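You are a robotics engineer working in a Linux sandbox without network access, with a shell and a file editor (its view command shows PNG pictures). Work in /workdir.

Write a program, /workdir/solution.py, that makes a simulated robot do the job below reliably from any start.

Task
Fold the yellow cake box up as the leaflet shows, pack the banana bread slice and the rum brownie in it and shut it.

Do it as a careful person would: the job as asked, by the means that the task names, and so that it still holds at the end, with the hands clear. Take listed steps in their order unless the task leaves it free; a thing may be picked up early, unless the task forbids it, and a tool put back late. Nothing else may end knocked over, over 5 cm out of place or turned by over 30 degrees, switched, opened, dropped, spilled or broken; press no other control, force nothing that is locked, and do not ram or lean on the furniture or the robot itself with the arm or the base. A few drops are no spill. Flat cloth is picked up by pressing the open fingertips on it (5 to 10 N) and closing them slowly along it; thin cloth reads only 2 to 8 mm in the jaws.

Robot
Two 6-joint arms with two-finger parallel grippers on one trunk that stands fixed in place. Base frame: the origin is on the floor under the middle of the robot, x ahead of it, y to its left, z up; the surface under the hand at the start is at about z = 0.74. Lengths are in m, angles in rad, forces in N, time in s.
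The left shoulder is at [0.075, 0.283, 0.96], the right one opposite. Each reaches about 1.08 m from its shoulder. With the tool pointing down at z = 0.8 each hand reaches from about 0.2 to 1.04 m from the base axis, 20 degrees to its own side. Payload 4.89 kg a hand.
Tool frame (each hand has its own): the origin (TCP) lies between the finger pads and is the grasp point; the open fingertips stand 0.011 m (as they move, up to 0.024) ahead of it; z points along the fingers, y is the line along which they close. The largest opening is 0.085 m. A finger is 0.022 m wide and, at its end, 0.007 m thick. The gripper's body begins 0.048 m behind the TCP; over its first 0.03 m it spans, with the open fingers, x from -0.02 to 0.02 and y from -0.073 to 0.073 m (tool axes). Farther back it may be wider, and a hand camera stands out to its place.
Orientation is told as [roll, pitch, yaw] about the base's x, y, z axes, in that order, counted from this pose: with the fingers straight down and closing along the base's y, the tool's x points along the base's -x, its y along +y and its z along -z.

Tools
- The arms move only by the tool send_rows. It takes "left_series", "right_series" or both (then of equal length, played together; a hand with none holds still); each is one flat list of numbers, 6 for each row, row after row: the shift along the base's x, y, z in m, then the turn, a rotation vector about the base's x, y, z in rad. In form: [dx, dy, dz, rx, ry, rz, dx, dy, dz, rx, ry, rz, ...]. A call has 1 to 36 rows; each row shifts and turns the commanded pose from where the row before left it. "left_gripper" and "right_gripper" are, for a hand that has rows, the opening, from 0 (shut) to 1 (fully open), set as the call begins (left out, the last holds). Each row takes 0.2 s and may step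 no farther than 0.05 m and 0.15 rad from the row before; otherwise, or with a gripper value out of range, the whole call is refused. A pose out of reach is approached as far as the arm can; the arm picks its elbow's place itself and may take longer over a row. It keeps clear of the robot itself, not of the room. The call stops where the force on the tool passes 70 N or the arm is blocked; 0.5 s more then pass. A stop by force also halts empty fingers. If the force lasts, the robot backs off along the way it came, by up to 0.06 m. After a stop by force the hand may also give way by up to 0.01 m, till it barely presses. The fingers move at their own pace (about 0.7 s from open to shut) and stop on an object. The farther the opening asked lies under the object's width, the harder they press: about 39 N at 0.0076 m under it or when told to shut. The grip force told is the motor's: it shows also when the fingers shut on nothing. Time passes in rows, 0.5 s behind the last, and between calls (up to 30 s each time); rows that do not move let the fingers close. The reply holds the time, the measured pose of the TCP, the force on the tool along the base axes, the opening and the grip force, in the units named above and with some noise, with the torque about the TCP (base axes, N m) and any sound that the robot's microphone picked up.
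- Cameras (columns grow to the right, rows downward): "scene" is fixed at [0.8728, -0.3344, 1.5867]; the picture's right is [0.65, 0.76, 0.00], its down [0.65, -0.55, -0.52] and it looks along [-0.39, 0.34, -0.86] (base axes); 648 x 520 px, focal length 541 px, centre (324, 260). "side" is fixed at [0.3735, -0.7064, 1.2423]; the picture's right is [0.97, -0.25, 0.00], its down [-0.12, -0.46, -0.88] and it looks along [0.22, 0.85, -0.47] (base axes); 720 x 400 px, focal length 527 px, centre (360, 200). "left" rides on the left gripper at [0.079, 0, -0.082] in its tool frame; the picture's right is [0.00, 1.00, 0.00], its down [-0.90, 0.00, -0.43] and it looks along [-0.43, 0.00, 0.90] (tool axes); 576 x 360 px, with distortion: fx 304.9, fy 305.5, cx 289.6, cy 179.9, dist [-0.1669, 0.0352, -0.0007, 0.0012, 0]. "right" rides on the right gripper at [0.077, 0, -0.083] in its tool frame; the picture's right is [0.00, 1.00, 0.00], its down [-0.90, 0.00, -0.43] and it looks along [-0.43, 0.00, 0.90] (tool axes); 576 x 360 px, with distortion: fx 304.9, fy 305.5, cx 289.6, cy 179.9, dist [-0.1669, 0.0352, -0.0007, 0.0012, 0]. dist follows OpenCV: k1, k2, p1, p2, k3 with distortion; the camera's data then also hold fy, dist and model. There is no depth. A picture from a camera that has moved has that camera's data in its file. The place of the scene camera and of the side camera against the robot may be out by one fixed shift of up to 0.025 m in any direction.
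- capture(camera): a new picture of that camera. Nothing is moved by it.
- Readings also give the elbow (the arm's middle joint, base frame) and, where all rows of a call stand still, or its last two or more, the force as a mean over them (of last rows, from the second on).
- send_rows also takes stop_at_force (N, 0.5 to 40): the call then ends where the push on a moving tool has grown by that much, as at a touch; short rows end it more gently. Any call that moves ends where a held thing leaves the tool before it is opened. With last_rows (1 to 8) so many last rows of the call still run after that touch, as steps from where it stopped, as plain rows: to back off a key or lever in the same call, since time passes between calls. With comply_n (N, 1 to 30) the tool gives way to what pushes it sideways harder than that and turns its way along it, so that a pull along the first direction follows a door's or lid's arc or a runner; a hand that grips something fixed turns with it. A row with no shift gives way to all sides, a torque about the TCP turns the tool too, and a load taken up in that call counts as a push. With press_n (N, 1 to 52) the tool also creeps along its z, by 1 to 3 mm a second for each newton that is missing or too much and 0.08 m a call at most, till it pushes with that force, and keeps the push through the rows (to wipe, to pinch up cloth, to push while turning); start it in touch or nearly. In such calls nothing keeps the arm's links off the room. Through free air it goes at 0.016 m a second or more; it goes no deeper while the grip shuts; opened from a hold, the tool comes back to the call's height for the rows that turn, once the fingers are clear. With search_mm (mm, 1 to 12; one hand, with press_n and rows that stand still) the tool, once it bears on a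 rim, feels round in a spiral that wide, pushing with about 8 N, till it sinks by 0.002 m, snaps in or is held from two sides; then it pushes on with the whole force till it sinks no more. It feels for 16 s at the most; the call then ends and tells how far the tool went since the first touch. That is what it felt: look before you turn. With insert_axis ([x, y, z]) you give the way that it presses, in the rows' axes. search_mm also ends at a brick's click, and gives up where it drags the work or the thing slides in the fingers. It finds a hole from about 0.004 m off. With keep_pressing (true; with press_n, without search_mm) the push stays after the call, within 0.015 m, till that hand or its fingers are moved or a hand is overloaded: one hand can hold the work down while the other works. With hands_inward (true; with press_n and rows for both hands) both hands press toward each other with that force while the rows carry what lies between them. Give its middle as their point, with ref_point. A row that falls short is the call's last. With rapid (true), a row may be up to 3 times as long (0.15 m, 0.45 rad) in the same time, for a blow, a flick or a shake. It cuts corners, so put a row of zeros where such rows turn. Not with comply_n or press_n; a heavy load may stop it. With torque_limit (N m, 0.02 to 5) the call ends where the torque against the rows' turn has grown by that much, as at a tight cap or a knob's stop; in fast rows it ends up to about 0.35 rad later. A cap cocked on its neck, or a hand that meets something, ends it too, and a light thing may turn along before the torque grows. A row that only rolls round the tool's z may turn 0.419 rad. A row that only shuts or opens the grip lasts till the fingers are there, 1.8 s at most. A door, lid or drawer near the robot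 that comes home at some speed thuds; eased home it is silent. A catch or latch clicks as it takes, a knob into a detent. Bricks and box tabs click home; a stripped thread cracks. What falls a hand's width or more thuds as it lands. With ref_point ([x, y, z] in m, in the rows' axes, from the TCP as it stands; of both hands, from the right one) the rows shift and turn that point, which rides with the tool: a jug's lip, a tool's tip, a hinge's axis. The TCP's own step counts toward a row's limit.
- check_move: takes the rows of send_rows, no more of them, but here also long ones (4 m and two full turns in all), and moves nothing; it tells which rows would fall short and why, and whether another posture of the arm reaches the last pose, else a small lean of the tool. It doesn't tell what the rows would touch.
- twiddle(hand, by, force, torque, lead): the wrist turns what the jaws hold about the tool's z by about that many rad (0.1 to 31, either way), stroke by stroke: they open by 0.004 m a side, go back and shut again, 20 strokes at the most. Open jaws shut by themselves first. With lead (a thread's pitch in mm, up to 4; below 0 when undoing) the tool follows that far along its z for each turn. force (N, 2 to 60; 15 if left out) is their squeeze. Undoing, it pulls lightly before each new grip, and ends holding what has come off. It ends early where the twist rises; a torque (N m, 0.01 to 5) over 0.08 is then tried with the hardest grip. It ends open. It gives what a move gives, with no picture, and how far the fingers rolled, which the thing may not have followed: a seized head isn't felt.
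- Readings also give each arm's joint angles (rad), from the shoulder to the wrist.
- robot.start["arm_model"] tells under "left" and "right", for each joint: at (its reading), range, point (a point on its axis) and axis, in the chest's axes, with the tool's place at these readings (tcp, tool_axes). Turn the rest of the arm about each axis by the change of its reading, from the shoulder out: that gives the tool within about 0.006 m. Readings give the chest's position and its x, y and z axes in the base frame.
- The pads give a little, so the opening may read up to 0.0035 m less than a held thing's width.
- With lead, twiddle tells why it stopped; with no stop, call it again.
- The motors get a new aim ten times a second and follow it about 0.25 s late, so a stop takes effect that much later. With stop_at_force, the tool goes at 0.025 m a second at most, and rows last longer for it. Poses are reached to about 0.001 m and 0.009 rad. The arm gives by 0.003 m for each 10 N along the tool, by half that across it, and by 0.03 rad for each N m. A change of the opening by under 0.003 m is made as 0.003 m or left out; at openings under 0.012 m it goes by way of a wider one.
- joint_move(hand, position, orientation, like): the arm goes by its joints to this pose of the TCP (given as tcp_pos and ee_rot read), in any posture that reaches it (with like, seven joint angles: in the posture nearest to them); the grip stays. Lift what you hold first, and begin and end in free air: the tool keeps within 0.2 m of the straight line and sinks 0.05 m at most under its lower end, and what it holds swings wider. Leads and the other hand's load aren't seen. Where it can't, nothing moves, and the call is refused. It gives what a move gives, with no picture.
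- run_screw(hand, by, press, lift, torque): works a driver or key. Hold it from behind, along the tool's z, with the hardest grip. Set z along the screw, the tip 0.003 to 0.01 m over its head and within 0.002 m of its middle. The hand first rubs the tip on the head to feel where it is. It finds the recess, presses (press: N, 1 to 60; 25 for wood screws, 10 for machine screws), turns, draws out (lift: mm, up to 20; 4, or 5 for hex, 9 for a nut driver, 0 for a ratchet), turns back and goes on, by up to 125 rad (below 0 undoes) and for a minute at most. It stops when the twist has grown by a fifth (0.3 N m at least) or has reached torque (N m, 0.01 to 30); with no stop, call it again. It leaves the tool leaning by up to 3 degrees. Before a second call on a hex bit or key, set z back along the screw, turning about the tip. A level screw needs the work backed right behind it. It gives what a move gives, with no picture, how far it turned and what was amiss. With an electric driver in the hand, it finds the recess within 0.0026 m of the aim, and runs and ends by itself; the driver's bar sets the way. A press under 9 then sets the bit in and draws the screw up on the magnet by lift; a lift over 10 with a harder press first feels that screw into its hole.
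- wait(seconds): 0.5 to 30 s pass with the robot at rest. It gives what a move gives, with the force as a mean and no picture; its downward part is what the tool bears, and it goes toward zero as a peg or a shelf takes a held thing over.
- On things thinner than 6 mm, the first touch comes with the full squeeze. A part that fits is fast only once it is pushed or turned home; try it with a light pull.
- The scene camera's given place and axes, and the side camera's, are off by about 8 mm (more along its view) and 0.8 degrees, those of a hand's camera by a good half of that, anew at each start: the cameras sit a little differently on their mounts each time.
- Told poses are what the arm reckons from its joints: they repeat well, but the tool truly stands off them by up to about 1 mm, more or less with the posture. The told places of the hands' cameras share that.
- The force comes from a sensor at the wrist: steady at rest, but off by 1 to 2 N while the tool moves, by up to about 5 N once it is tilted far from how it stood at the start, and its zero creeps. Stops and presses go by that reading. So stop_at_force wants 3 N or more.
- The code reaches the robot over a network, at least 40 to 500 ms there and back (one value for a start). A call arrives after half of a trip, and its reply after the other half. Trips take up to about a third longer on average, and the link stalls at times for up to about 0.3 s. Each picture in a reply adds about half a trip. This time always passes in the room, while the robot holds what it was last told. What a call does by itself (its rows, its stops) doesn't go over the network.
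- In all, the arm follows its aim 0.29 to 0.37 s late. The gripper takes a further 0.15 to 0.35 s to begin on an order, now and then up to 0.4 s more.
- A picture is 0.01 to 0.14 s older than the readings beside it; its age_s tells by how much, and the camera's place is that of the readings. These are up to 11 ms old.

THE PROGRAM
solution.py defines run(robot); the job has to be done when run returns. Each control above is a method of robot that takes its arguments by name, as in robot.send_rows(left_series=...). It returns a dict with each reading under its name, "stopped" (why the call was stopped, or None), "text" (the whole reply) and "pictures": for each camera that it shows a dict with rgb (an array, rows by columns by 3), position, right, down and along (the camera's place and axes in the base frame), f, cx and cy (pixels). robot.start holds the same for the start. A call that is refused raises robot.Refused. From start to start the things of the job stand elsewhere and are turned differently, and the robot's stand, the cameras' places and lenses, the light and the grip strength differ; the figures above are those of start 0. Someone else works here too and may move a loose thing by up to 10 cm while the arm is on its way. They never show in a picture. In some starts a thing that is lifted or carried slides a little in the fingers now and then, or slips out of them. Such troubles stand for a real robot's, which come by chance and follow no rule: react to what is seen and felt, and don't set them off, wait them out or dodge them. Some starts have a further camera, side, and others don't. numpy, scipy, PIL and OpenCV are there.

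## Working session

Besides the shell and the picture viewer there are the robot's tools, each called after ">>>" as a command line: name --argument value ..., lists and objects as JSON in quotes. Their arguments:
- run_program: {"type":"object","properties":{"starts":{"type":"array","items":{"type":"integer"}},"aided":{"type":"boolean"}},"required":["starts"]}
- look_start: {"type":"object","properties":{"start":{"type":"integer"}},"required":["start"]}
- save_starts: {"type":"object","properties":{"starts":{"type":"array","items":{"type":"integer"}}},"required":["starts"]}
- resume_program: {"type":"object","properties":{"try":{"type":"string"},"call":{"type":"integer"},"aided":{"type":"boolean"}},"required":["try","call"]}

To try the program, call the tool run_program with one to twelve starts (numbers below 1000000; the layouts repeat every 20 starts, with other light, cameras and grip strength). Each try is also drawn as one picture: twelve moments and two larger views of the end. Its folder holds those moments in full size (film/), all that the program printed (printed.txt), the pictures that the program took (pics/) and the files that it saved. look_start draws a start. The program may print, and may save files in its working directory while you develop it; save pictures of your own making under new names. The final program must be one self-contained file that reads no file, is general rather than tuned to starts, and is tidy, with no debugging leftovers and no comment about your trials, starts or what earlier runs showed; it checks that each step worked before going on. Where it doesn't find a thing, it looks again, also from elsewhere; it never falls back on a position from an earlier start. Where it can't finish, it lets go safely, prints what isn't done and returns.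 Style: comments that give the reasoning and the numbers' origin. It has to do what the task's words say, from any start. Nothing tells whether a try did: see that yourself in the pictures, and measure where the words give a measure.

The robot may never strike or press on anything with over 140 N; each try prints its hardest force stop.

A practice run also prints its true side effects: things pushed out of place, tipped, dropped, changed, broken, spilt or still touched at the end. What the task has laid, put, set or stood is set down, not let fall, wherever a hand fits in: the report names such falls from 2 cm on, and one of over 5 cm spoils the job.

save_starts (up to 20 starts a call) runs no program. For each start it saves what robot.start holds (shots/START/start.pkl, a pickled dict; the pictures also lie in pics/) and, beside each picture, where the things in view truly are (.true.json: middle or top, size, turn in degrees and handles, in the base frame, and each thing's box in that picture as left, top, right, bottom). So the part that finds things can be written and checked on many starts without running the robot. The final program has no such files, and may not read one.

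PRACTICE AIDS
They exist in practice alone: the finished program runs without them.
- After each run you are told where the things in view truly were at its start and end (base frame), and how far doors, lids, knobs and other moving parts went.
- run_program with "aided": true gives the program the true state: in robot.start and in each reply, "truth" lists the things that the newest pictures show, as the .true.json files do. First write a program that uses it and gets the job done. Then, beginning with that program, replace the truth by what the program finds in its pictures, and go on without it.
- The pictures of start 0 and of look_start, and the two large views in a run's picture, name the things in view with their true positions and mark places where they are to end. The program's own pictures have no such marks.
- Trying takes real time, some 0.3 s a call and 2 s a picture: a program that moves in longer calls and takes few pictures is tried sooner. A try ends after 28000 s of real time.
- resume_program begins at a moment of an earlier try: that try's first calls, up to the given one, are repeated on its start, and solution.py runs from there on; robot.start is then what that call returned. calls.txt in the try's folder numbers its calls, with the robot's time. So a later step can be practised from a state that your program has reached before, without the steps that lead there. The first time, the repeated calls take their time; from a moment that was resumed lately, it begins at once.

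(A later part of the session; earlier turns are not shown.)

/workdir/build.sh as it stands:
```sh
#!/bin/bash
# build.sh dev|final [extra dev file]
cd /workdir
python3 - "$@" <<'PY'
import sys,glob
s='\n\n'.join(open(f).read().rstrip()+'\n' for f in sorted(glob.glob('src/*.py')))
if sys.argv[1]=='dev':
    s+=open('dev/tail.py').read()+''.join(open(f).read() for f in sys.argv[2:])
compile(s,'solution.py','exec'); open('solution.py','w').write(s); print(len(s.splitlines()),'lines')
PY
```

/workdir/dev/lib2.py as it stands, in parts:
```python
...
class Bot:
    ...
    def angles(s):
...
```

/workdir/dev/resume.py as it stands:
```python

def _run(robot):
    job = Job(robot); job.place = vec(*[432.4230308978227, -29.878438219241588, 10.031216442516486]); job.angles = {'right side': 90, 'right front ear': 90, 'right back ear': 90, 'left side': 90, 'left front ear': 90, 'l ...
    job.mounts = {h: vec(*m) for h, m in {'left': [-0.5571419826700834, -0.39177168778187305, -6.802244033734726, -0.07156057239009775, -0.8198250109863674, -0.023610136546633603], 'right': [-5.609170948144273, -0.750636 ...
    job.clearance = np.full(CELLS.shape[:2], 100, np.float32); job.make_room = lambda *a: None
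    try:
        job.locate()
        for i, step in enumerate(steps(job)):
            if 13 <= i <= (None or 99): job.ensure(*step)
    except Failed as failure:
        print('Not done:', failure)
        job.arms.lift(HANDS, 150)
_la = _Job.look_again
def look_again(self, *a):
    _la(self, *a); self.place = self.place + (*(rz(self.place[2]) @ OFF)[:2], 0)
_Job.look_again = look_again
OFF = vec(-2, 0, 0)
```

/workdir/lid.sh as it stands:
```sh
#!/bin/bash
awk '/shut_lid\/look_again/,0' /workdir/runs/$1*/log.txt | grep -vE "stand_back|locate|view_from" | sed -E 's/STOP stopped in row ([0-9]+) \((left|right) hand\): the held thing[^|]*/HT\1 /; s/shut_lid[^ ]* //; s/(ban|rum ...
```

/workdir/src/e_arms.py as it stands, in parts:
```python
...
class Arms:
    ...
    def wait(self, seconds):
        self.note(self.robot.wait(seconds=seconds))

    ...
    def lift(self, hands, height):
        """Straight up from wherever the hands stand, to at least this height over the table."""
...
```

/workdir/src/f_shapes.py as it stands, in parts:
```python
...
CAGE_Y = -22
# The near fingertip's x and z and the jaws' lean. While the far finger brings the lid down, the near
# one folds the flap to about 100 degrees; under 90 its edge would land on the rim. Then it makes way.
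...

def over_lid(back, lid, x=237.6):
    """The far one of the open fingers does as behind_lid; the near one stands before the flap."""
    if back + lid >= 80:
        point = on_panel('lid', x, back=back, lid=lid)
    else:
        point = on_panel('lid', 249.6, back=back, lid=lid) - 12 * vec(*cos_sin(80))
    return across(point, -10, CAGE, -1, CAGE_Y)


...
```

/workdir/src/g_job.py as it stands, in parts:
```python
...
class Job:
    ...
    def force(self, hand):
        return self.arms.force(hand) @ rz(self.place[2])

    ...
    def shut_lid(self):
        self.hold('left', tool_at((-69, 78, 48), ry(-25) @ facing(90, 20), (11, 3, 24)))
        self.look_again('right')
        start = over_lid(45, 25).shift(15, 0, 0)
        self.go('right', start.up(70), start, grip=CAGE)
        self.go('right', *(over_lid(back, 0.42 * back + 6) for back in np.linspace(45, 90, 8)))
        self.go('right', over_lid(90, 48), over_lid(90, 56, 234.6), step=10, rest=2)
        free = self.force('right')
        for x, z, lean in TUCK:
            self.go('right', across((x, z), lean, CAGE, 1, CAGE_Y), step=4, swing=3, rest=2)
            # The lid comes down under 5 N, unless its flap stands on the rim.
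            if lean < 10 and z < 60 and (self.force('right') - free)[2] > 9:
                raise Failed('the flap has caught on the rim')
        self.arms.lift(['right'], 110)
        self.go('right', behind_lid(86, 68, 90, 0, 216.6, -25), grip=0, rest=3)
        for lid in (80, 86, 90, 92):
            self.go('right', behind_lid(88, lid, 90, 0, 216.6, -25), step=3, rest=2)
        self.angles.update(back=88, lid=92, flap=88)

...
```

>>> resume_program --try "058_start9" --call 290 --aided true

```text
start 9: the program ran to its end; ended at 868 s after 85 calls; force stops 0; side effects: none; picture: runs/059_start9/film.png
truly, at the start (base frame, m): yellow cake box middle [0.436, -0.03, 0.741], turned -72.0 degrees; banana bread slice middle [0.461, 0.229, 0.757], turned 172.0 degrees; yellow cake box inside top [0.437, -0.029, 0.743], turned -72.0 degrees; rum brownie middle [0.401, -0.313, 0.758], turned 78.0 degrees; green cake board middle [0.461, 0.229, 0.744], turned 176.0 degrees; white cake board middle [0.401, -0.313, 0.744], turned 74.0 degrees; yellow cake box left lid wing middle [0.581, 0.123, 0.741], turned to 0.0 degrees (shut 90.0, open 0.0); yellow cake box left back ear middle [0.49, 0.103, 0.741], turned to 0.0 degrees (shut 90.0, open 0.0); yellow cake box right side middle [0.47, -0.133, 0.741], turned to 0.0 degrees (shut 90.0, open 0.0); yellow cake box right back ear middle [0.559, -0.103, 0.741], turned to 0.0 degrees (shut 90.0, open 0.0); yellow cake box right front ear middle [0.378, -0.164, 0.741], turned to -0.0 degrees (shut 90.0, open 0.0); yellow cake box left side middle [0.401, 0.074, 0.741], turned to 0.0 degrees (shut 90.0, open 0.0); yellow cake box lid middle [0.61, 0.028, 0.741], turned to 0.0 degrees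 (shut 90.0, open 0.0); yellow cake box back wall middle [0.525, 0.0, 0.741], turned to -0.0 degrees (shut 90.0, open 0.0); yellow cake box lid flap middle [0.69, 0.055, 0.741], turned to 0.0 degrees (shut 90.0, open 0.0); yellow cake box right lid wing middle [0.643, -0.065, 0.741], turned to 0.0 degrees (shut 90.0, open 0.0)
truly, at the end (base frame, m): yellow cake box middle [0.437, -0.029, 0.741], turned -79.0 degrees; banana bread slice middle [0.435, -0.006, 0.752], turned -169.0 degrees; yellow cake box inside top [0.438, -0.028, 0.743], turned -79.0 degrees; rum brownie middle [0.444, -0.068, 0.753], turned 101.0 degrees; yellow cake box left lid wing middle [0.426, 0.05, 0.788], turned to 97.9 degrees (shut 90.0, open 0.0); yellow cake box right lid wing middle [0.455, -0.107, 0.788], turned to 95.0 degrees (shut 90.0, open 0.0); yellow cake box left side middle [0.421, 0.057, 0.764], turned to 89.3 degrees (shut 90.0, open 0.0); yellow cake box right side middle [0.452, -0.114, 0.764], turned to 89.3 degrees (shut 90.0, open 0.0); yellow cake box lid middle [0.447, -0.027, 0.804], turned to 79.1 degrees (shut 90.0, open 0.0); yellow cake box left back ear middle [0.493, 0.044, 0.764], turned to 89.2 degrees (shut 90.0, open 0.0); yellow cake box right back ear middle [0.515, -0.077, 0.764], turned to 89.2 degrees (shut 90.0, open 0.0); yellow cake box lid flap middle [0.379, -0.039, 0.804], turned to 88.2 degrees (shut 90.0, open 0.0); green cake board middle [0.461, 0.229, 0.744], turned 176.0 degrees; yellow cake box left front ear middle [0.359, 0.016, 0.764], turned to 89.6 degrees (shut 90.0, open 0.0); yellow cake box right front ear middle [0.38, -0.099, 0.764], turned to 89.6 degrees (shut 90.0, open 0.0); yellow cake box wall top middle [0.369, -0.041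, 0.787], turned to 90.1 degrees (shut 90.0, open 0.0)
truly, parts that move: yellow cake box left lid wing turns from 90 (shut) to 0 (open) degrees: 0 at the start, 0 to 164.8 on the way, 97.9 at the end; yellow cake box left back ear turns from 90 (shut) to 0 (open) degrees: 0 at the start, -14.9 to 157.7 on the way, 89.2 at the end; yellow cake box right side turns from 90 (shut) to 0 (open) degrees: 0 at the start, 0 to 138.6 on the way, 89.3 at the end; yellow cake box right back ear turns from 90 (shut) to 0 (open) degrees: 0 at the start, -8.6 to 160.5 on the way, 89.2 at the end; yellow cake box right front ear turns from 90 (shut) to 0 (open) degrees: -0 at the start, -8.6 to 154.2 on the way, 89.6 at the end; yellow cake box left side turns from 90 (shut) to 0 (open) degrees: 0 at the start, 0 to 141.5 on the way, 89.3 at the end; yellow cake box lid turns from 90 (shut) to 0 (open) degrees: 0 at the start, 0 to 79.2 on the way, 79.1 at the end; yellow cake box back wall turns from 90 (shut) to 0 (open) degrees: -0 at the start, -0.6 to 85.6 on the way, 85.6 at the end
shut the lid: the flap has caught on the rim
shut the lid: not yet done
shut the lid: the flap has caught on the rim
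shut the lid: not yet done
shut the lid: the flap has caught on the rim
shut the lid: not yet done
shut the lid: the flap has caught on the rim
shut the lid: not yet done
Not done: shut the lid
85 calls BW=86 FW=89 IW=89 LBE=89 LF=88 LFE=90 LLW=99 LS=89 Ld=79 RBE=89 RFE=90 RLW=95 RS=89 WT=90
```

```bash
cd /workdir && ./lid.sh 059 | sed -n '1,34p'
```

```text
FIT 0.89 [0.4 2.3 0.1]
[10] r(136 -22 149.9) F(1 1 -1) w56/0.1 | 
[11] r(-38 -22 140.2) F(1 1 -0) w56/0.3 | Ld=43 
[12] r(-53 -22 118.7) F(1 1 -0) w56/0.5 | Ld=55 
[13] r(-45 -22 108.7) F(0 1 0) w56/0.2 | Ld=57 
[14] r(-42 -22 99.6) F(-0 1 -0) w56/0.6 | LF=54 Ld=60 
[15] r(-38 -22 85.6) F(-1 0 1) w56/1.0 | LF=64 Ld=70 
[16] r(-27 -22 73.1) F(-4 -1 2) w57/1.9 | LF=90 Ld=74 RBE=89 
[17] r(-27 -22 65.5) F(-5 -0 3) w58/2.1 | LF=94 Ld=77 
[18] r(-28 -22 63.0) F(-5 -0 4) w58/3.5 | LF=90 Ld=79 RLW=95 
[19] r(-27 -22 64.1) F(-1 -2 9) w58/4.6 | 
FIT 0.51 [ 2.8 -1.6  0.2]
FIT 0.51 [-1.2 -1.5 -1.8]
MEASURE {'back': 87, 'lid': 78, 'flap': 88}
[25] l(-73 67 60.3) F(0 0 -0) w0/19.1 | BW=86 
[26] l(-74 67 49.1) F(-1 1 6) w0/18.9 | 
[27] l(-73 68 48.7) F(-2 3 22) w0/19.0 | 
FIT 0.85 [0.3 1.9 0.2]
[30] r(136 -21 150.2) F(-0 1 -1) w56/0.1 | 
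[31] r(-39 -22 140.0) F(1 1 -1) w56/0.1 | 
[32] r(-53 -22 118.5) F(0 1 -1) w56/0.0 | 
[33] r(-45 -22 108.8) F(0 1 -1) w56/0.0 | 
[34] r(-41 -22 100.0) F(-0 0 -1) w56/0.0 | 
[35] r(-37 -22 85.5) F(-0 0 -1) w56/0.1 | 
[36] r(-28 -22 73.0) F(-0 0 -1) w56/0.0 | 
[37] r(-28 -22 67.8) F(-6 0 6) w58/3.1 | 
[38] r(-28 -22 64.5) F(-6 -0 6) w58/3.5 | 
[39] r(-28 -22 64.2) F(-2 -1 9) w58/4.3 | 
FIT 0.70 [ 1.8  0.2 -0. ]
MEASURE {'back': 87, 'lid': 78, 'flap': 88}
[45] l(-73 68 59.6) F(0 0 -0) w0/23.2 | 
[46] l(-73 67 49.6) F(-1 2 9) w0/23.8 | 
[47] l(-73 67 48.7) F(-2 3 22) w0/20.4 | 
FIT 0.88 [ 1.  -0.4  0.1]
```

```bash
cd /workdir && python3 - <<'E'
p='src/f_shapes.py'; s=open(p).read()
a=s.index("# The near fingertip's x"); b=s.index("def over_lid")
s=s[:a]+'''# The near fingertip's x and z and the jaws' lean. While the far finger brings the lid down, the near one
# keeps the flap's edge 6 mm clear of the rim's corner (x = -63.5) till it is past. Then it makes way.
TUCK = ((-73, 113, -9), (-69.3, 100, -2.5), (-64, 83, 5), (-53, 68, 9), (-52, 58, 12), (-52.5, 54, 10),
        (-56, 54, 5), (-60, 55.5, 1), (-67, 57, 1))


'''+s[b:]
open(p,'w').write(s)
p='src/g_job.py'; s=open(p).read()
s=s.replace("if lean < 10 and z < 60 and (self.force('right') - free)[2] > 9:","if lean < 2 and z < 60 and (self.force('right') - free)[2] > 9:")
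open(p,'w').write(s)
E
./build.sh dev dev/resume.py
```

```text
1308 lines
```

>>> resume_program --try "058_start9" --call 290 --aided true

```text
start 9: the program ran to its end; ended at 777 s after 32 calls; force stops 0; side effects: none; picture: runs/060_start9/film.png
truly, at the start (base frame, m): yellow cake box middle [0.436, -0.03, 0.741], turned -72.0 degrees; banana bread slice middle [0.461, 0.229, 0.757], turned 172.0 degrees; yellow cake box inside top [0.437, -0.029, 0.743], turned -72.0 degrees; rum brownie middle [0.401, -0.313, 0.758], turned 78.0 degrees; green cake board middle [0.461, 0.229, 0.744], turned 176.0 degrees; white cake board middle [0.401, -0.313, 0.744], turned 74.0 degrees; yellow cake box left lid wing middle [0.581, 0.123, 0.741], turned to 0.0 degrees (shut 90.0, open 0.0); yellow cake box left back ear middle [0.49, 0.103, 0.741], turned to 0.0 degrees (shut 90.0, open 0.0); yellow cake box right side middle [0.47, -0.133, 0.741], turned to 0.0 degrees (shut 90.0, open 0.0); yellow cake box right back ear middle [0.559, -0.103, 0.741], turned to 0.0 degrees (shut 90.0, open 0.0); yellow cake box right front ear middle [0.378, -0.164, 0.741], turned to -0.0 degrees (shut 90.0, open 0.0); yellow cake box left side middle [0.401, 0.074, 0.741], turned to 0.0 degrees (shut 90.0, open 0.0); yellow cake box lid middle [0.61, 0.028, 0.741], turned to 0.0 degrees (shut 90.0, open 0.0); yellow cake box back wall middle [0.525, 0.0, 0.741], turned to -0.0 degrees (shut 90.0, open 0.0); yellow cake box lid flap middle [0.69, 0.055, 0.741], turned to 0.0 degrees (shut 90.0, open 0.0); yellow cake box right lid wing middle [0.643, -0.065, 0.741], turned to 0.0 degrees (shut 90.0, open 0.0)
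truly, at the end (base frame, m): banana bread slice middle [0.433, -0.006, 0.752], turned -170.0 degrees; yellow cake box right lid wing middle [0.453, -0.108, 0.77], turned to 94.7 degrees (shut 90.0, open 0.0); yellow cake box left lid wing middle [0.425, 0.05, 0.77], turned to 97.6 degrees (shut 90.0, open 0.0); yellow cake box right side middle [0.45, -0.114, 0.764], turned to 89.3 degrees (shut 90.0, open 0.0); yellow cake box left side middle [0.42, 0.057, 0.764], turned to 89.3 degrees (shut 90.0, open 0.0); yellow cake box left back ear middle [0.492, 0.043, 0.764], turned to 89.3 degrees (shut 90.0, open 0.0); yellow cake box right back ear middle [0.513, -0.077, 0.764], turned to 89.3 degrees (shut 90.0, open 0.0); green cake board middle [0.461, 0.229, 0.744], turned 176.0 degrees; yellow cake box lid middle [0.442, -0.028, 0.787], turned to 92.7 degrees (shut 90.0, open 0.0); yellow cake box wall top middle [0.367, -0.041, 0.787], turned to 90.1 degrees (shut 90.0, open 0.0); white cake board middle [0.401, -0.313, 0.744], turned 74.0 degrees; yellow cake box back wall middle [0.507, -0.016, 0.764], turned to 87.2 degrees (shut 90.0, open 0.0); yellow cake box lid flap middle [0.376, -0.039, 0.769], turned to 86.8 degrees (shut 90.0, open 0.0); yellow cake box inner wall middle [0.371, -0.04, 0.764], turned to 89.0 degrees (shut 90.0, open 0.0); yellow cake box front wall middle [0.364, -0.041, 0.764], turned to 89.3 degrees (shut 90.0, open 0.0)
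truly, parts that move: yellow cake box left lid wing turns from 90 (shut) to 0 (open) degrees: 0 at the start, 0 to 98.7 on the way, 97.6 at the end; yellow cake box left back ear turns from 90 (shut) to 0 (open) degrees: 0 at the start, 0 to 94 on the way, 89.3 at the end; yellow cake box right side turns from 90 (shut) to 0 (open) degrees: 0 at the start, 0 to 89.3 on the way, 89.3 at the end; yellow cake box right back ear turns from 90 (shut) to 0 (open) degrees: 0 at the start, 0 to 95.7 on the way, 89.3 at the end; yellow cake box right front ear turns from 90 (shut) to 0 (open) degrees: -0 at the start, -0 to -0 on the way, -0 at the end; yellow cake box left side turns from 90 (shut) to 0 (open) degrees: 0 at the start, 0 to 89.3 on the way, 89.3 at the end; yellow cake box lid turns from 90 (shut) to 0 (open) degrees: 0 at the start, 0 to 92.7 on the way, 92.7 at the end; yellow cake box back wall turns from 90 (shut) to 0 (open) degrees: -0 at the start, -0 to 90.7 on the way, 87.2 at the end
32 calls BW=87 FW=89 IW=89 LBE=89 LF=87 LLW=98 LS=89 Ld=93 RBE=89 RLW=95 RS=89 WT=90
```

```bash
cd /workdir && ./lid.sh 060 | sed -n '5,24p'; sed -i 's/^OFF = .*/OFF = vec(4.5, 0, 0)/' dev/resume.py && ./build.sh dev dev/resume.py
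```

```text
[13] r(-45 -22 108.2) F(0 1 0) w56/0.2 | Ld=58 
[14] r(-42 -22 98.8) F(-1 1 -0) w56/0.9 | LF=55 Ld=60 
[15] r(-36 -22 85.8) F(-2 2 1) w56/0.7 | BW=84 LBE=92 LF=66 Ld=70 RBE=92 
[16] r(-26 -22 71.9) F(-4 0 1) w57/2.1 | LBE=89 LF=93 Ld=74 RBE=89 
[17] r(-25 -22 64.8) F(-5 0 3) w58/2.5 | BW=85 LF=98 Ld=77 
[18] r(-25 -22 59.8) F(-5 -0 4) w58/3.9 | LF=99 LLW=98 Ld=81 RLW=95 
[19] r(-27 -22 57.6) F(-3 1 3) w57/1.9 | BW=86 LF=91 Ld=84 
[20] r(-31 -22 55.9) F(1 -0 2) w57/0.9 HT3 | Ld=87 
[21] r(-32 -22 56.3) F(0 1 -0) w56/0.2 | 
[22] r(-39 -22 57.1) F(0 0 -1) w56/0.7 | 
[23] r(-40 -22 90.7) F(-0 0 -1) w56/0.0 | 
[24] r(-2 -24 91.0) F(-1 1 -0) w0/23.9 | 
[25] r(-13 -26 68.9) F(-0 1 -0) w0/23.5 | 
[26] r(-15 -25 59.0) F(-0 0 1) w0/20.2 | 
[27] r(-16 -25 51.0) F(1 1 0) w0/20.3 | LF=88 Ld=91 
[28] r(-16 -25 47.9) F(0 1 0) w0/20.4 | BW=87 LF=87 Ld=93 
FIT 0.79 [ 2.4 -0.9  0.1]
MEASURE {'back': 87, 'lid': 93, 'flap': 88}
1308 lines
```

>>> resume_program --try "058_start9" --call 290 --aided true

```text
start 9: the program ran to its end; ended at 833 s after 60 calls; force stops 0; side effects: none; picture: runs/061_start9/film.png
truly, at the start (base frame, m): yellow cake box middle [0.436, -0.03, 0.741], turned -72.0 degrees; banana bread slice middle [0.461, 0.229, 0.757], turned 172.0 degrees; yellow cake box inside top [0.437, -0.029, 0.743], turned -72.0 degrees; rum brownie middle [0.401, -0.313, 0.758], turned 78.0 degrees; green cake board middle [0.461, 0.229, 0.744], turned 176.0 degrees; white cake board middle [0.401, -0.313, 0.744], turned 74.0 degrees; yellow cake box left lid wing middle [0.581, 0.123, 0.741], turned to 0.0 degrees (shut 90.0, open 0.0); yellow cake box left back ear middle [0.49, 0.103, 0.741], turned to 0.0 degrees (shut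 90.0, open 0.0); yellow cake box right side middle [0.47, -0.133, 0.741], turned to 0.0 degrees (shut 90.0, open 0.0); yellow cake box right back ear middle [0.559, -0.103, 0.741], turned to 0.0 degrees (shut 90.0, open 0.0); yellow cake box right front ear middle [0.378, -0.164, 0.741], turned to -0.0 degrees (shut 90.0, open 0.0); yellow cake box left side middle [0.401, 0.074, 0.741], turned to 0.0 degrees (shut 90.0, open 0.0); yellow cake box lid middle [0.61, 0.028, 0.741], turned to 0.0 degrees (shut 90.0, open 0.0); yellow cake box back wall middle [0.525, 0.0, 0.741], turned to -0.0 degrees (shut 90.0, open 0.0); yellow cake box lid flap middle [0.69, 0.055, 0.741], turned to 0.0 degrees (shut 90.0, open 0.0); yellow cake box right lid wing middle [0.643, -0.065, 0.741], turned to 0.0 degrees (shut 90.0, open 0.0)
truly, at the end (base frame, m): banana bread slice middle [0.444, -0.008, 0.752], turned -173.0 degrees; yellow cake box left lid wing middle [0.44, 0.049, 0.769], turned to 95.5 degrees (shut 90.0, open 0.0); yellow cake box right lid wing middle [0.458, -0.111, 0.769], turned to 93.4 degrees (shut 90.0, open 0.0); yellow cake box left side middle [0.435, 0.055, 0.764], turned to 89.2 degrees (shut 90.0, open 0.0); yellow cake box right side middle [0.455, -0.117, 0.764], turned to 89.2 degrees (shut 90.0, open 0.0); yellow cake box left back ear middle [0.506, 0.038, 0.764], turned to 89.3 degrees (shut 90.0, open 0.0); yellow cake box right back ear middle [0.52, -0.084, 0.764], turned to 89.3 degrees (shut 90.0, open 0.0); green cake board middle [0.461, 0.229, 0.744], turned 176.0 degrees; yellow cake box lid middle [0.452, -0.03, 0.786], turned to 92.9 degrees (shut 90.0, open 0.0); yellow cake box wall top middle [0.377, -0.039, 0.787], turned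 to 89.7 degrees (shut 90.0, open 0.0); white cake board middle [0.401, -0.313, 0.744], turned 74.0 degrees; yellow cake box back wall middle [0.517, -0.023, 0.764], turned to 87.2 degrees (shut 90.0, open 0.0); yellow cake box lid flap middle [0.385, -0.038, 0.768], turned to 86.6 degrees (shut 90.0, open 0.0); yellow cake box inner wall middle [0.381, -0.038, 0.764], turned to 89.4 degrees (shut 90.0, open 0.0); yellow cake box front wall middle [0.374, -0.039, 0.764], turned to 89.3 degrees (shut 90.0, open 0.0)
truly, parts that move: yellow cake box left lid wing turns from 90 (shut) to 0 (open) degrees: 0 at the start, 0 to 98.7 on the way, 95.5 at the end; yellow cake box left back ear turns from 90 (shut) to 0 (open) degrees: 0 at the start, 0 to 113.3 on the way, 89.3 at the end; yellow cake box right side turns from 90 (shut) to 0 (open) degrees: 0 at the start, 0 to 89.3 on the way, 89.2 at the end; yellow cake box right back ear turns from 90 (shut) to 0 (open) degrees: 0 at the start, 0 to 113.7 on the way, 89.3 at the end; yellow cake box right front ear turns from 90 (shut) to 0 (open) degrees: -0 at the start, -0 to -0 on the way, -0 at the end; yellow cake box left side turns from 90 (shut) to 0 (open) degrees: 0 at the start, 0 to 89.3 on the way, 89.2 at the end; yellow cake box lid turns from 90 (shut) to 0 (open) degrees: 0 at the start, 0 to 92.9 on the way, 92.9 at the end; yellow cake box back wall turns from 90 (shut) to 0 (open) degrees: -0 at the start, -0 to 91.6 on the way, 87.2 at the end
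shut the lid: not yet done
60 calls BW=87 FW=89 IW=89 LBE=90 LF=87 LLW=96 LS=89 Ld=93 RBE=90 RLW=93 RS=89 WT=90
```

```bash
cd /workdir && ./lid.sh 061 | sed -n '5,24p'; ./build.sh dev
```

```text
[13] r(-45 -22 108.8) F(-1 1 1) w56/0.4 | LF=50 Ld=55 
[14] r(-41 -22 99.2) F(-1 1 1) w57/0.8 | BW=88 LF=64 Ld=60 
[15] r(-36 -22 85.6) F(-2 -1 1) w57/0.4 | BW=84 LBE=90 LF=78 Ld=69 RBE=90 
[16] r(-26 -22 72.6) F(-4 1 1) w57/1.8 | LBE=89 LF=105 Ld=72 RBE=89 
[17] r(-26 -22 64.5) F(-4 0 1) w57/2.5 | BW=85 LF=111 Ld=76 
[18] r(-26 -22 60.4) F(-4 2 4) w58/3.9 | LF=114 LLW=98 Ld=79 RLW=95 
[19] r(-28 -22 59.4) F(-5 0 6) w58/6.1 | LF=109 Ld=82 
[20] r(-31 -22 59.1) F(-0 0 4) w59/8.3 | BW=86 LF=102 Ld=83 
[21] r(-38 -22 58.3) F(1 1 1) w57/0.9 HT4 | BW=90 LBE=90 LF=96 Ld=81 RBE=90 
[22] r(-39 -22 58.4) F(2 1 1) w57/1.1 | BW=89 LF=95 Ld=82 
[23] r(-39 -22 89.4) F(-0 1 -1) w56/0.1 | BW=85 LF=79 Ld=77 
[24] r(-3 -25 91.7) F(-0 1 -1) w0/23.2 | LF=77 
[25] r(-11 -25 72.8) F(5 0 10) w0/20.2 | LF=76 Ld=79 
[26] r(-15 -26 59.7) F(0 -1 11) w0/19.7 | BW=92 FW=91 LBE=113 LF=60 Ld=81 RBE=114   
[27] r(-15 -26 58.6) F(-2 -5 22) w0/20.0 | LF=58 RBE=113 
[28] r(-15 -26 57.8) F(-3 -5 27) w0/20.1 | LBE=112 LF=56 Ld=82 
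FIT 0.85 [ 5.  -4.4 -3.5]
MEASURE {'back': 40, 'lid': 60, 'flap': 50}
[33] l(-74 68 59.7) F(0 0 -0) w0/22.3 | 
[34] l(-73 68 49.2) F(-1 1 5) w0/21.7 | 
1291 lines
```

```bash
cd /workdir && python3 - <<'E'
p='src/f_shapes.py'; s=open(p).read()
a=s.index("# The near fingertip's x"); b=s.index("def over_lid")
s=s[:a]+'''# The near fingertip's x and z and the jaws' lean. While the far finger brings the lid down, the near one
# keeps the flap's edge 5 mm clear of the rim's corner (x = -63.5) till it is past. Then it makes way.
TUCK = ((-73, 113, -9), (-69.3, 100, -2.5), (-64.5, 83, 5), (-54.5, 68, 9), (-53.5, 58, 12), (-54, 54, 10),
        (-59, 54.5, 5), (-65, 55, 1), (-69, 54, -3), (-70, 52, -5))


'''+s[b:]
open(p,'w').write(s)
p='src/g_job.py'; s=open(p).read()
a=s.index("        self.arms.lift(['right'], 110)\n"); b=s.index("        self.angles.update(back=88, lid=92, flap=88)")
s=s[:a]+"        self.arms.wait(4)\n"+s[b:]
s=s.replace("if lean < 2 and z < 60 and","if lean == 1 and")
open(p,'w').write(s)
E
sed -n '/def shut_lid/,/def is_shut/p' src/g_job.py; ./build.sh dev dev/resume.py
```

```text
    def shut_lid(self):
        self.hold('left', tool_at((-69, 78, 48), ry(-25) @ facing(90, 20), (11, 3, 24)))
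        self.look_again('right')
        start = over_lid(45, 25).shift(15, 0, 0)
        self.go('right', start.up(70), start, grip=CAGE)
        self.go('right', *(over_lid(back, 0.42 * back + 6) for back in np.linspace(45, 90, 8)))
        self.go('right', over_lid(90, 48), over_lid(90, 56, 234.6), step=10, rest=2)
        free = self.force('right')
        for x, z, lean in TUCK:
            self.go('right', across((x, z), lean, CAGE, 1, CAGE_Y), step=4, swing=3, rest=2)
            # The lid comes down under 5 N, unless its flap stands on the rim.
            if lean == 1 and (self.force('right') - free)[2] > 9:
                raise Failed('the flap has caught on the rim')
        self.arms.wait(4)
        self.angles.update(back=88, lid=92, flap=88)

    def is_shut(self):
1305 lines
```

>>> resume_program --try "058_start9" --call 290 --aided true

```text
start 9: the program ran to its end; ended at 768 s after 28 calls; force stops 0; side effects: none; picture: runs/062_start9/film.png
truly, at the start (base frame, m): yellow cake box middle [0.436, -0.03, 0.741], turned -72.0 degrees; banana bread slice middle [0.461, 0.229, 0.757], turned 172.0 degrees; yellow cake box inside top [0.437, -0.029, 0.743], turned -72.0 degrees; rum brownie middle [0.401, -0.313, 0.758], turned 78.0 degrees; green cake board middle [0.461, 0.229, 0.744], turned 176.0 degrees; white cake board middle [0.401, -0.313, 0.744], turned 74.0 degrees; yellow cake box left lid wing middle [0.581, 0.123, 0.741], turned to 0.0 degrees (shut 90.0, open 0.0); yellow cake box left back ear middle [0.49, 0.103, 0.741], turned to 0.0 degrees (shut 90.0, open 0.0); yellow cake box right side middle [0.47, -0.133, 0.741], turned to 0.0 degrees (shut 90.0, open 0.0); yellow cake box right back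 ear middle [0.559, -0.103, 0.741], turned to 0.0 degrees (shut 90.0, open 0.0); yellow cake box right front ear middle [0.378, -0.164, 0.741], turned to -0.0 degrees (shut 90.0, open 0.0); yellow cake box left side middle [0.401, 0.074, 0.741], turned to 0.0 degrees (shut 90.0, open 0.0); yellow cake box lid middle [0.61, 0.028, 0.741], turned to 0.0 degrees (shut 90.0, open 0.0); yellow cake box back wall middle [0.525, 0.0, 0.741], turned to -0.0 degrees (shut 90.0, open 0.0); yellow cake box lid flap middle [0.69, 0.055, 0.741], turned to 0.0 degrees (shut 90.0, open 0.0); yellow cake box right lid wing middle [0.643, -0.065, 0.741], turned to 0.0 degrees (shut 90.0, open 0.0)
truly, at the end (base frame, m): banana bread slice middle [0.433, -0.006, 0.752], turned -170.0 degrees; yellow cake box left lid wing middle [0.426, 0.05, 0.769], turned to 97.8 degrees (shut 90.0, open 0.0); yellow cake box right lid wing middle [0.454, -0.107, 0.769], turned to 94.9 degrees (shut 90.0, open 0.0); yellow cake box left side middle [0.42, 0.057, 0.764], turned to 89.3 degrees (shut 90.0, open 0.0); yellow cake box right side middle [0.45, -0.114, 0.764], turned to 89.3 degrees (shut 90.0, open 0.0); yellow cake box left back ear middle [0.492, 0.044, 0.764], turned to 89.3 degrees (shut 90.0, open 0.0); yellow cake box right back ear middle [0.513, -0.077, 0.764], turned to 89.5 degrees (shut 90.0, open 0.0); green cake board middle [0.461, 0.229, 0.744], turned 176.0 degrees; yellow cake box lid middle [0.442, -0.028, 0.786], turned to 93.5 degrees (shut 90.0, open 0.0); yellow cake box wall top middle [0.368, -0.041, 0.787], turned to 90.1 degrees (shut 90.0, open 0.0); white cake board middle [0.401, -0.313, 0.744], turned 74.0 degrees; yellow cake box back wall middle [0.507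, -0.016, 0.764], turned to 87.3 degrees (shut 90.0, open 0.0); yellow cake box lid flap middle [0.376, -0.039, 0.767], turned to 86.1 degrees (shut 90.0, open 0.0); yellow cake box inner wall middle [0.371, -0.04, 0.764], turned to 89.0 degrees (shut 90.0, open 0.0); yellow cake box front wall middle [0.364, -0.041, 0.764], turned to 89.3 degrees (shut 90.0, open 0.0); box leaflet middle [0.87, -0.059, 0.873], turned -90.0 degrees
truly, parts that move: yellow cake box left lid wing turns from 90 (shut) to 0 (open) degrees: 0 at the start, 0 to 98.7 on the way, 97.8 at the end; yellow cake box left back ear turns from 90 (shut) to 0 (open) degrees: 0 at the start, 0 to 94 on the way, 89.3 at the end; yellow cake box right side turns from 90 (shut) to 0 (open) degrees: 0 at the start, 0 to 89.3 on the way, 89.3 at the end; yellow cake box right back ear turns from 90 (shut) to 0 (open) degrees: 0 at the start, 0 to 95.7 on the way, 89.5 at the end; yellow cake box right front ear turns from 90 (shut) to 0 (open) degrees: -0 at the start, -0 to -0 on the way, -0 at the end; yellow cake box left side turns from 90 (shut) to 0 (open) degrees: 0 at the start, 0 to 89.3 on the way, 89.3 at the end; yellow cake box lid turns from 90 (shut) to 0 (open) degrees: 0 at the start, 0 to 93.5 on the way, 93.5 at the end; yellow cake box back wall turns from 90 (shut) to 0 (open) degrees: -0 at the start, -0 to 90.7 on the way, 87.3 at the end
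28 calls BW=87 FW=89 IW=89 LBE=89 LF=86 LLW=98 LS=89 Ld=94 RBE=89 RLW=95 RS=89 WT=90
```

```bash
cd /workdir && ./lid.sh 062 | sed -n '5,24p'
```

```text
[13] r(-45 -22 108.8) F(-1 1 0) w56/0.4 | LF=49 Ld=55 
[14] r(-41 -22 98.1) F(-1 1 -0) w57/0.9 | BW=87 LF=62 Ld=62 
[15] r(-37 -22 86.1) F(-2 1 1) w57/1.2 | BW=84 LBE=90 LF=77 Ld=69 RBE=91 
[16] r(-27 -22 72.2) F(-4 1 1) w57/1.5 | LBE=89 LF=104 Ld=73 RBE=89 
[17] r(-26 -22 64.5) F(-4 0 2) w57/2.5 | BW=85 LF=108 Ld=76 
[18] r(-26 -22 60.3) F(-4 -1 4) w58/3.6 | LF=111 LLW=98 Ld=80 RLW=95 
[19] r(-31 -22 58.8) F(-2 1 3) w58/4.7 | BW=86 LF=102 Ld=82 
[20] r(-36 -22 55.7) F(0 1 1) w56/0.0 HT4 | BW=89 LF=93 Ld=85 
[21] r(-36 -22 55.8) F(0 1 0) w56/1.1 | BW=87 LF=92 Ld=86 
[22] r(-41 -22 53.2) F(1 1 0) w56/1.3 | LF=89 Ld=90 
[23] r(-43 -22 49.4) F(0 2 -0) w56/0.0 | LF=86 Ld=94 
[24] | 
FIT 0.79 [-4.2 -1.6  0.2]
MEASURE {'back': 87, 'lid': 93, 'flap': 88}
```

```bash
cd /workdir && sed -i 's/(-70, 52, -5))/(-70, 52, -4.3))/' src/f_shapes.py && ./build.sh dev
```

```text
1288 lines
```

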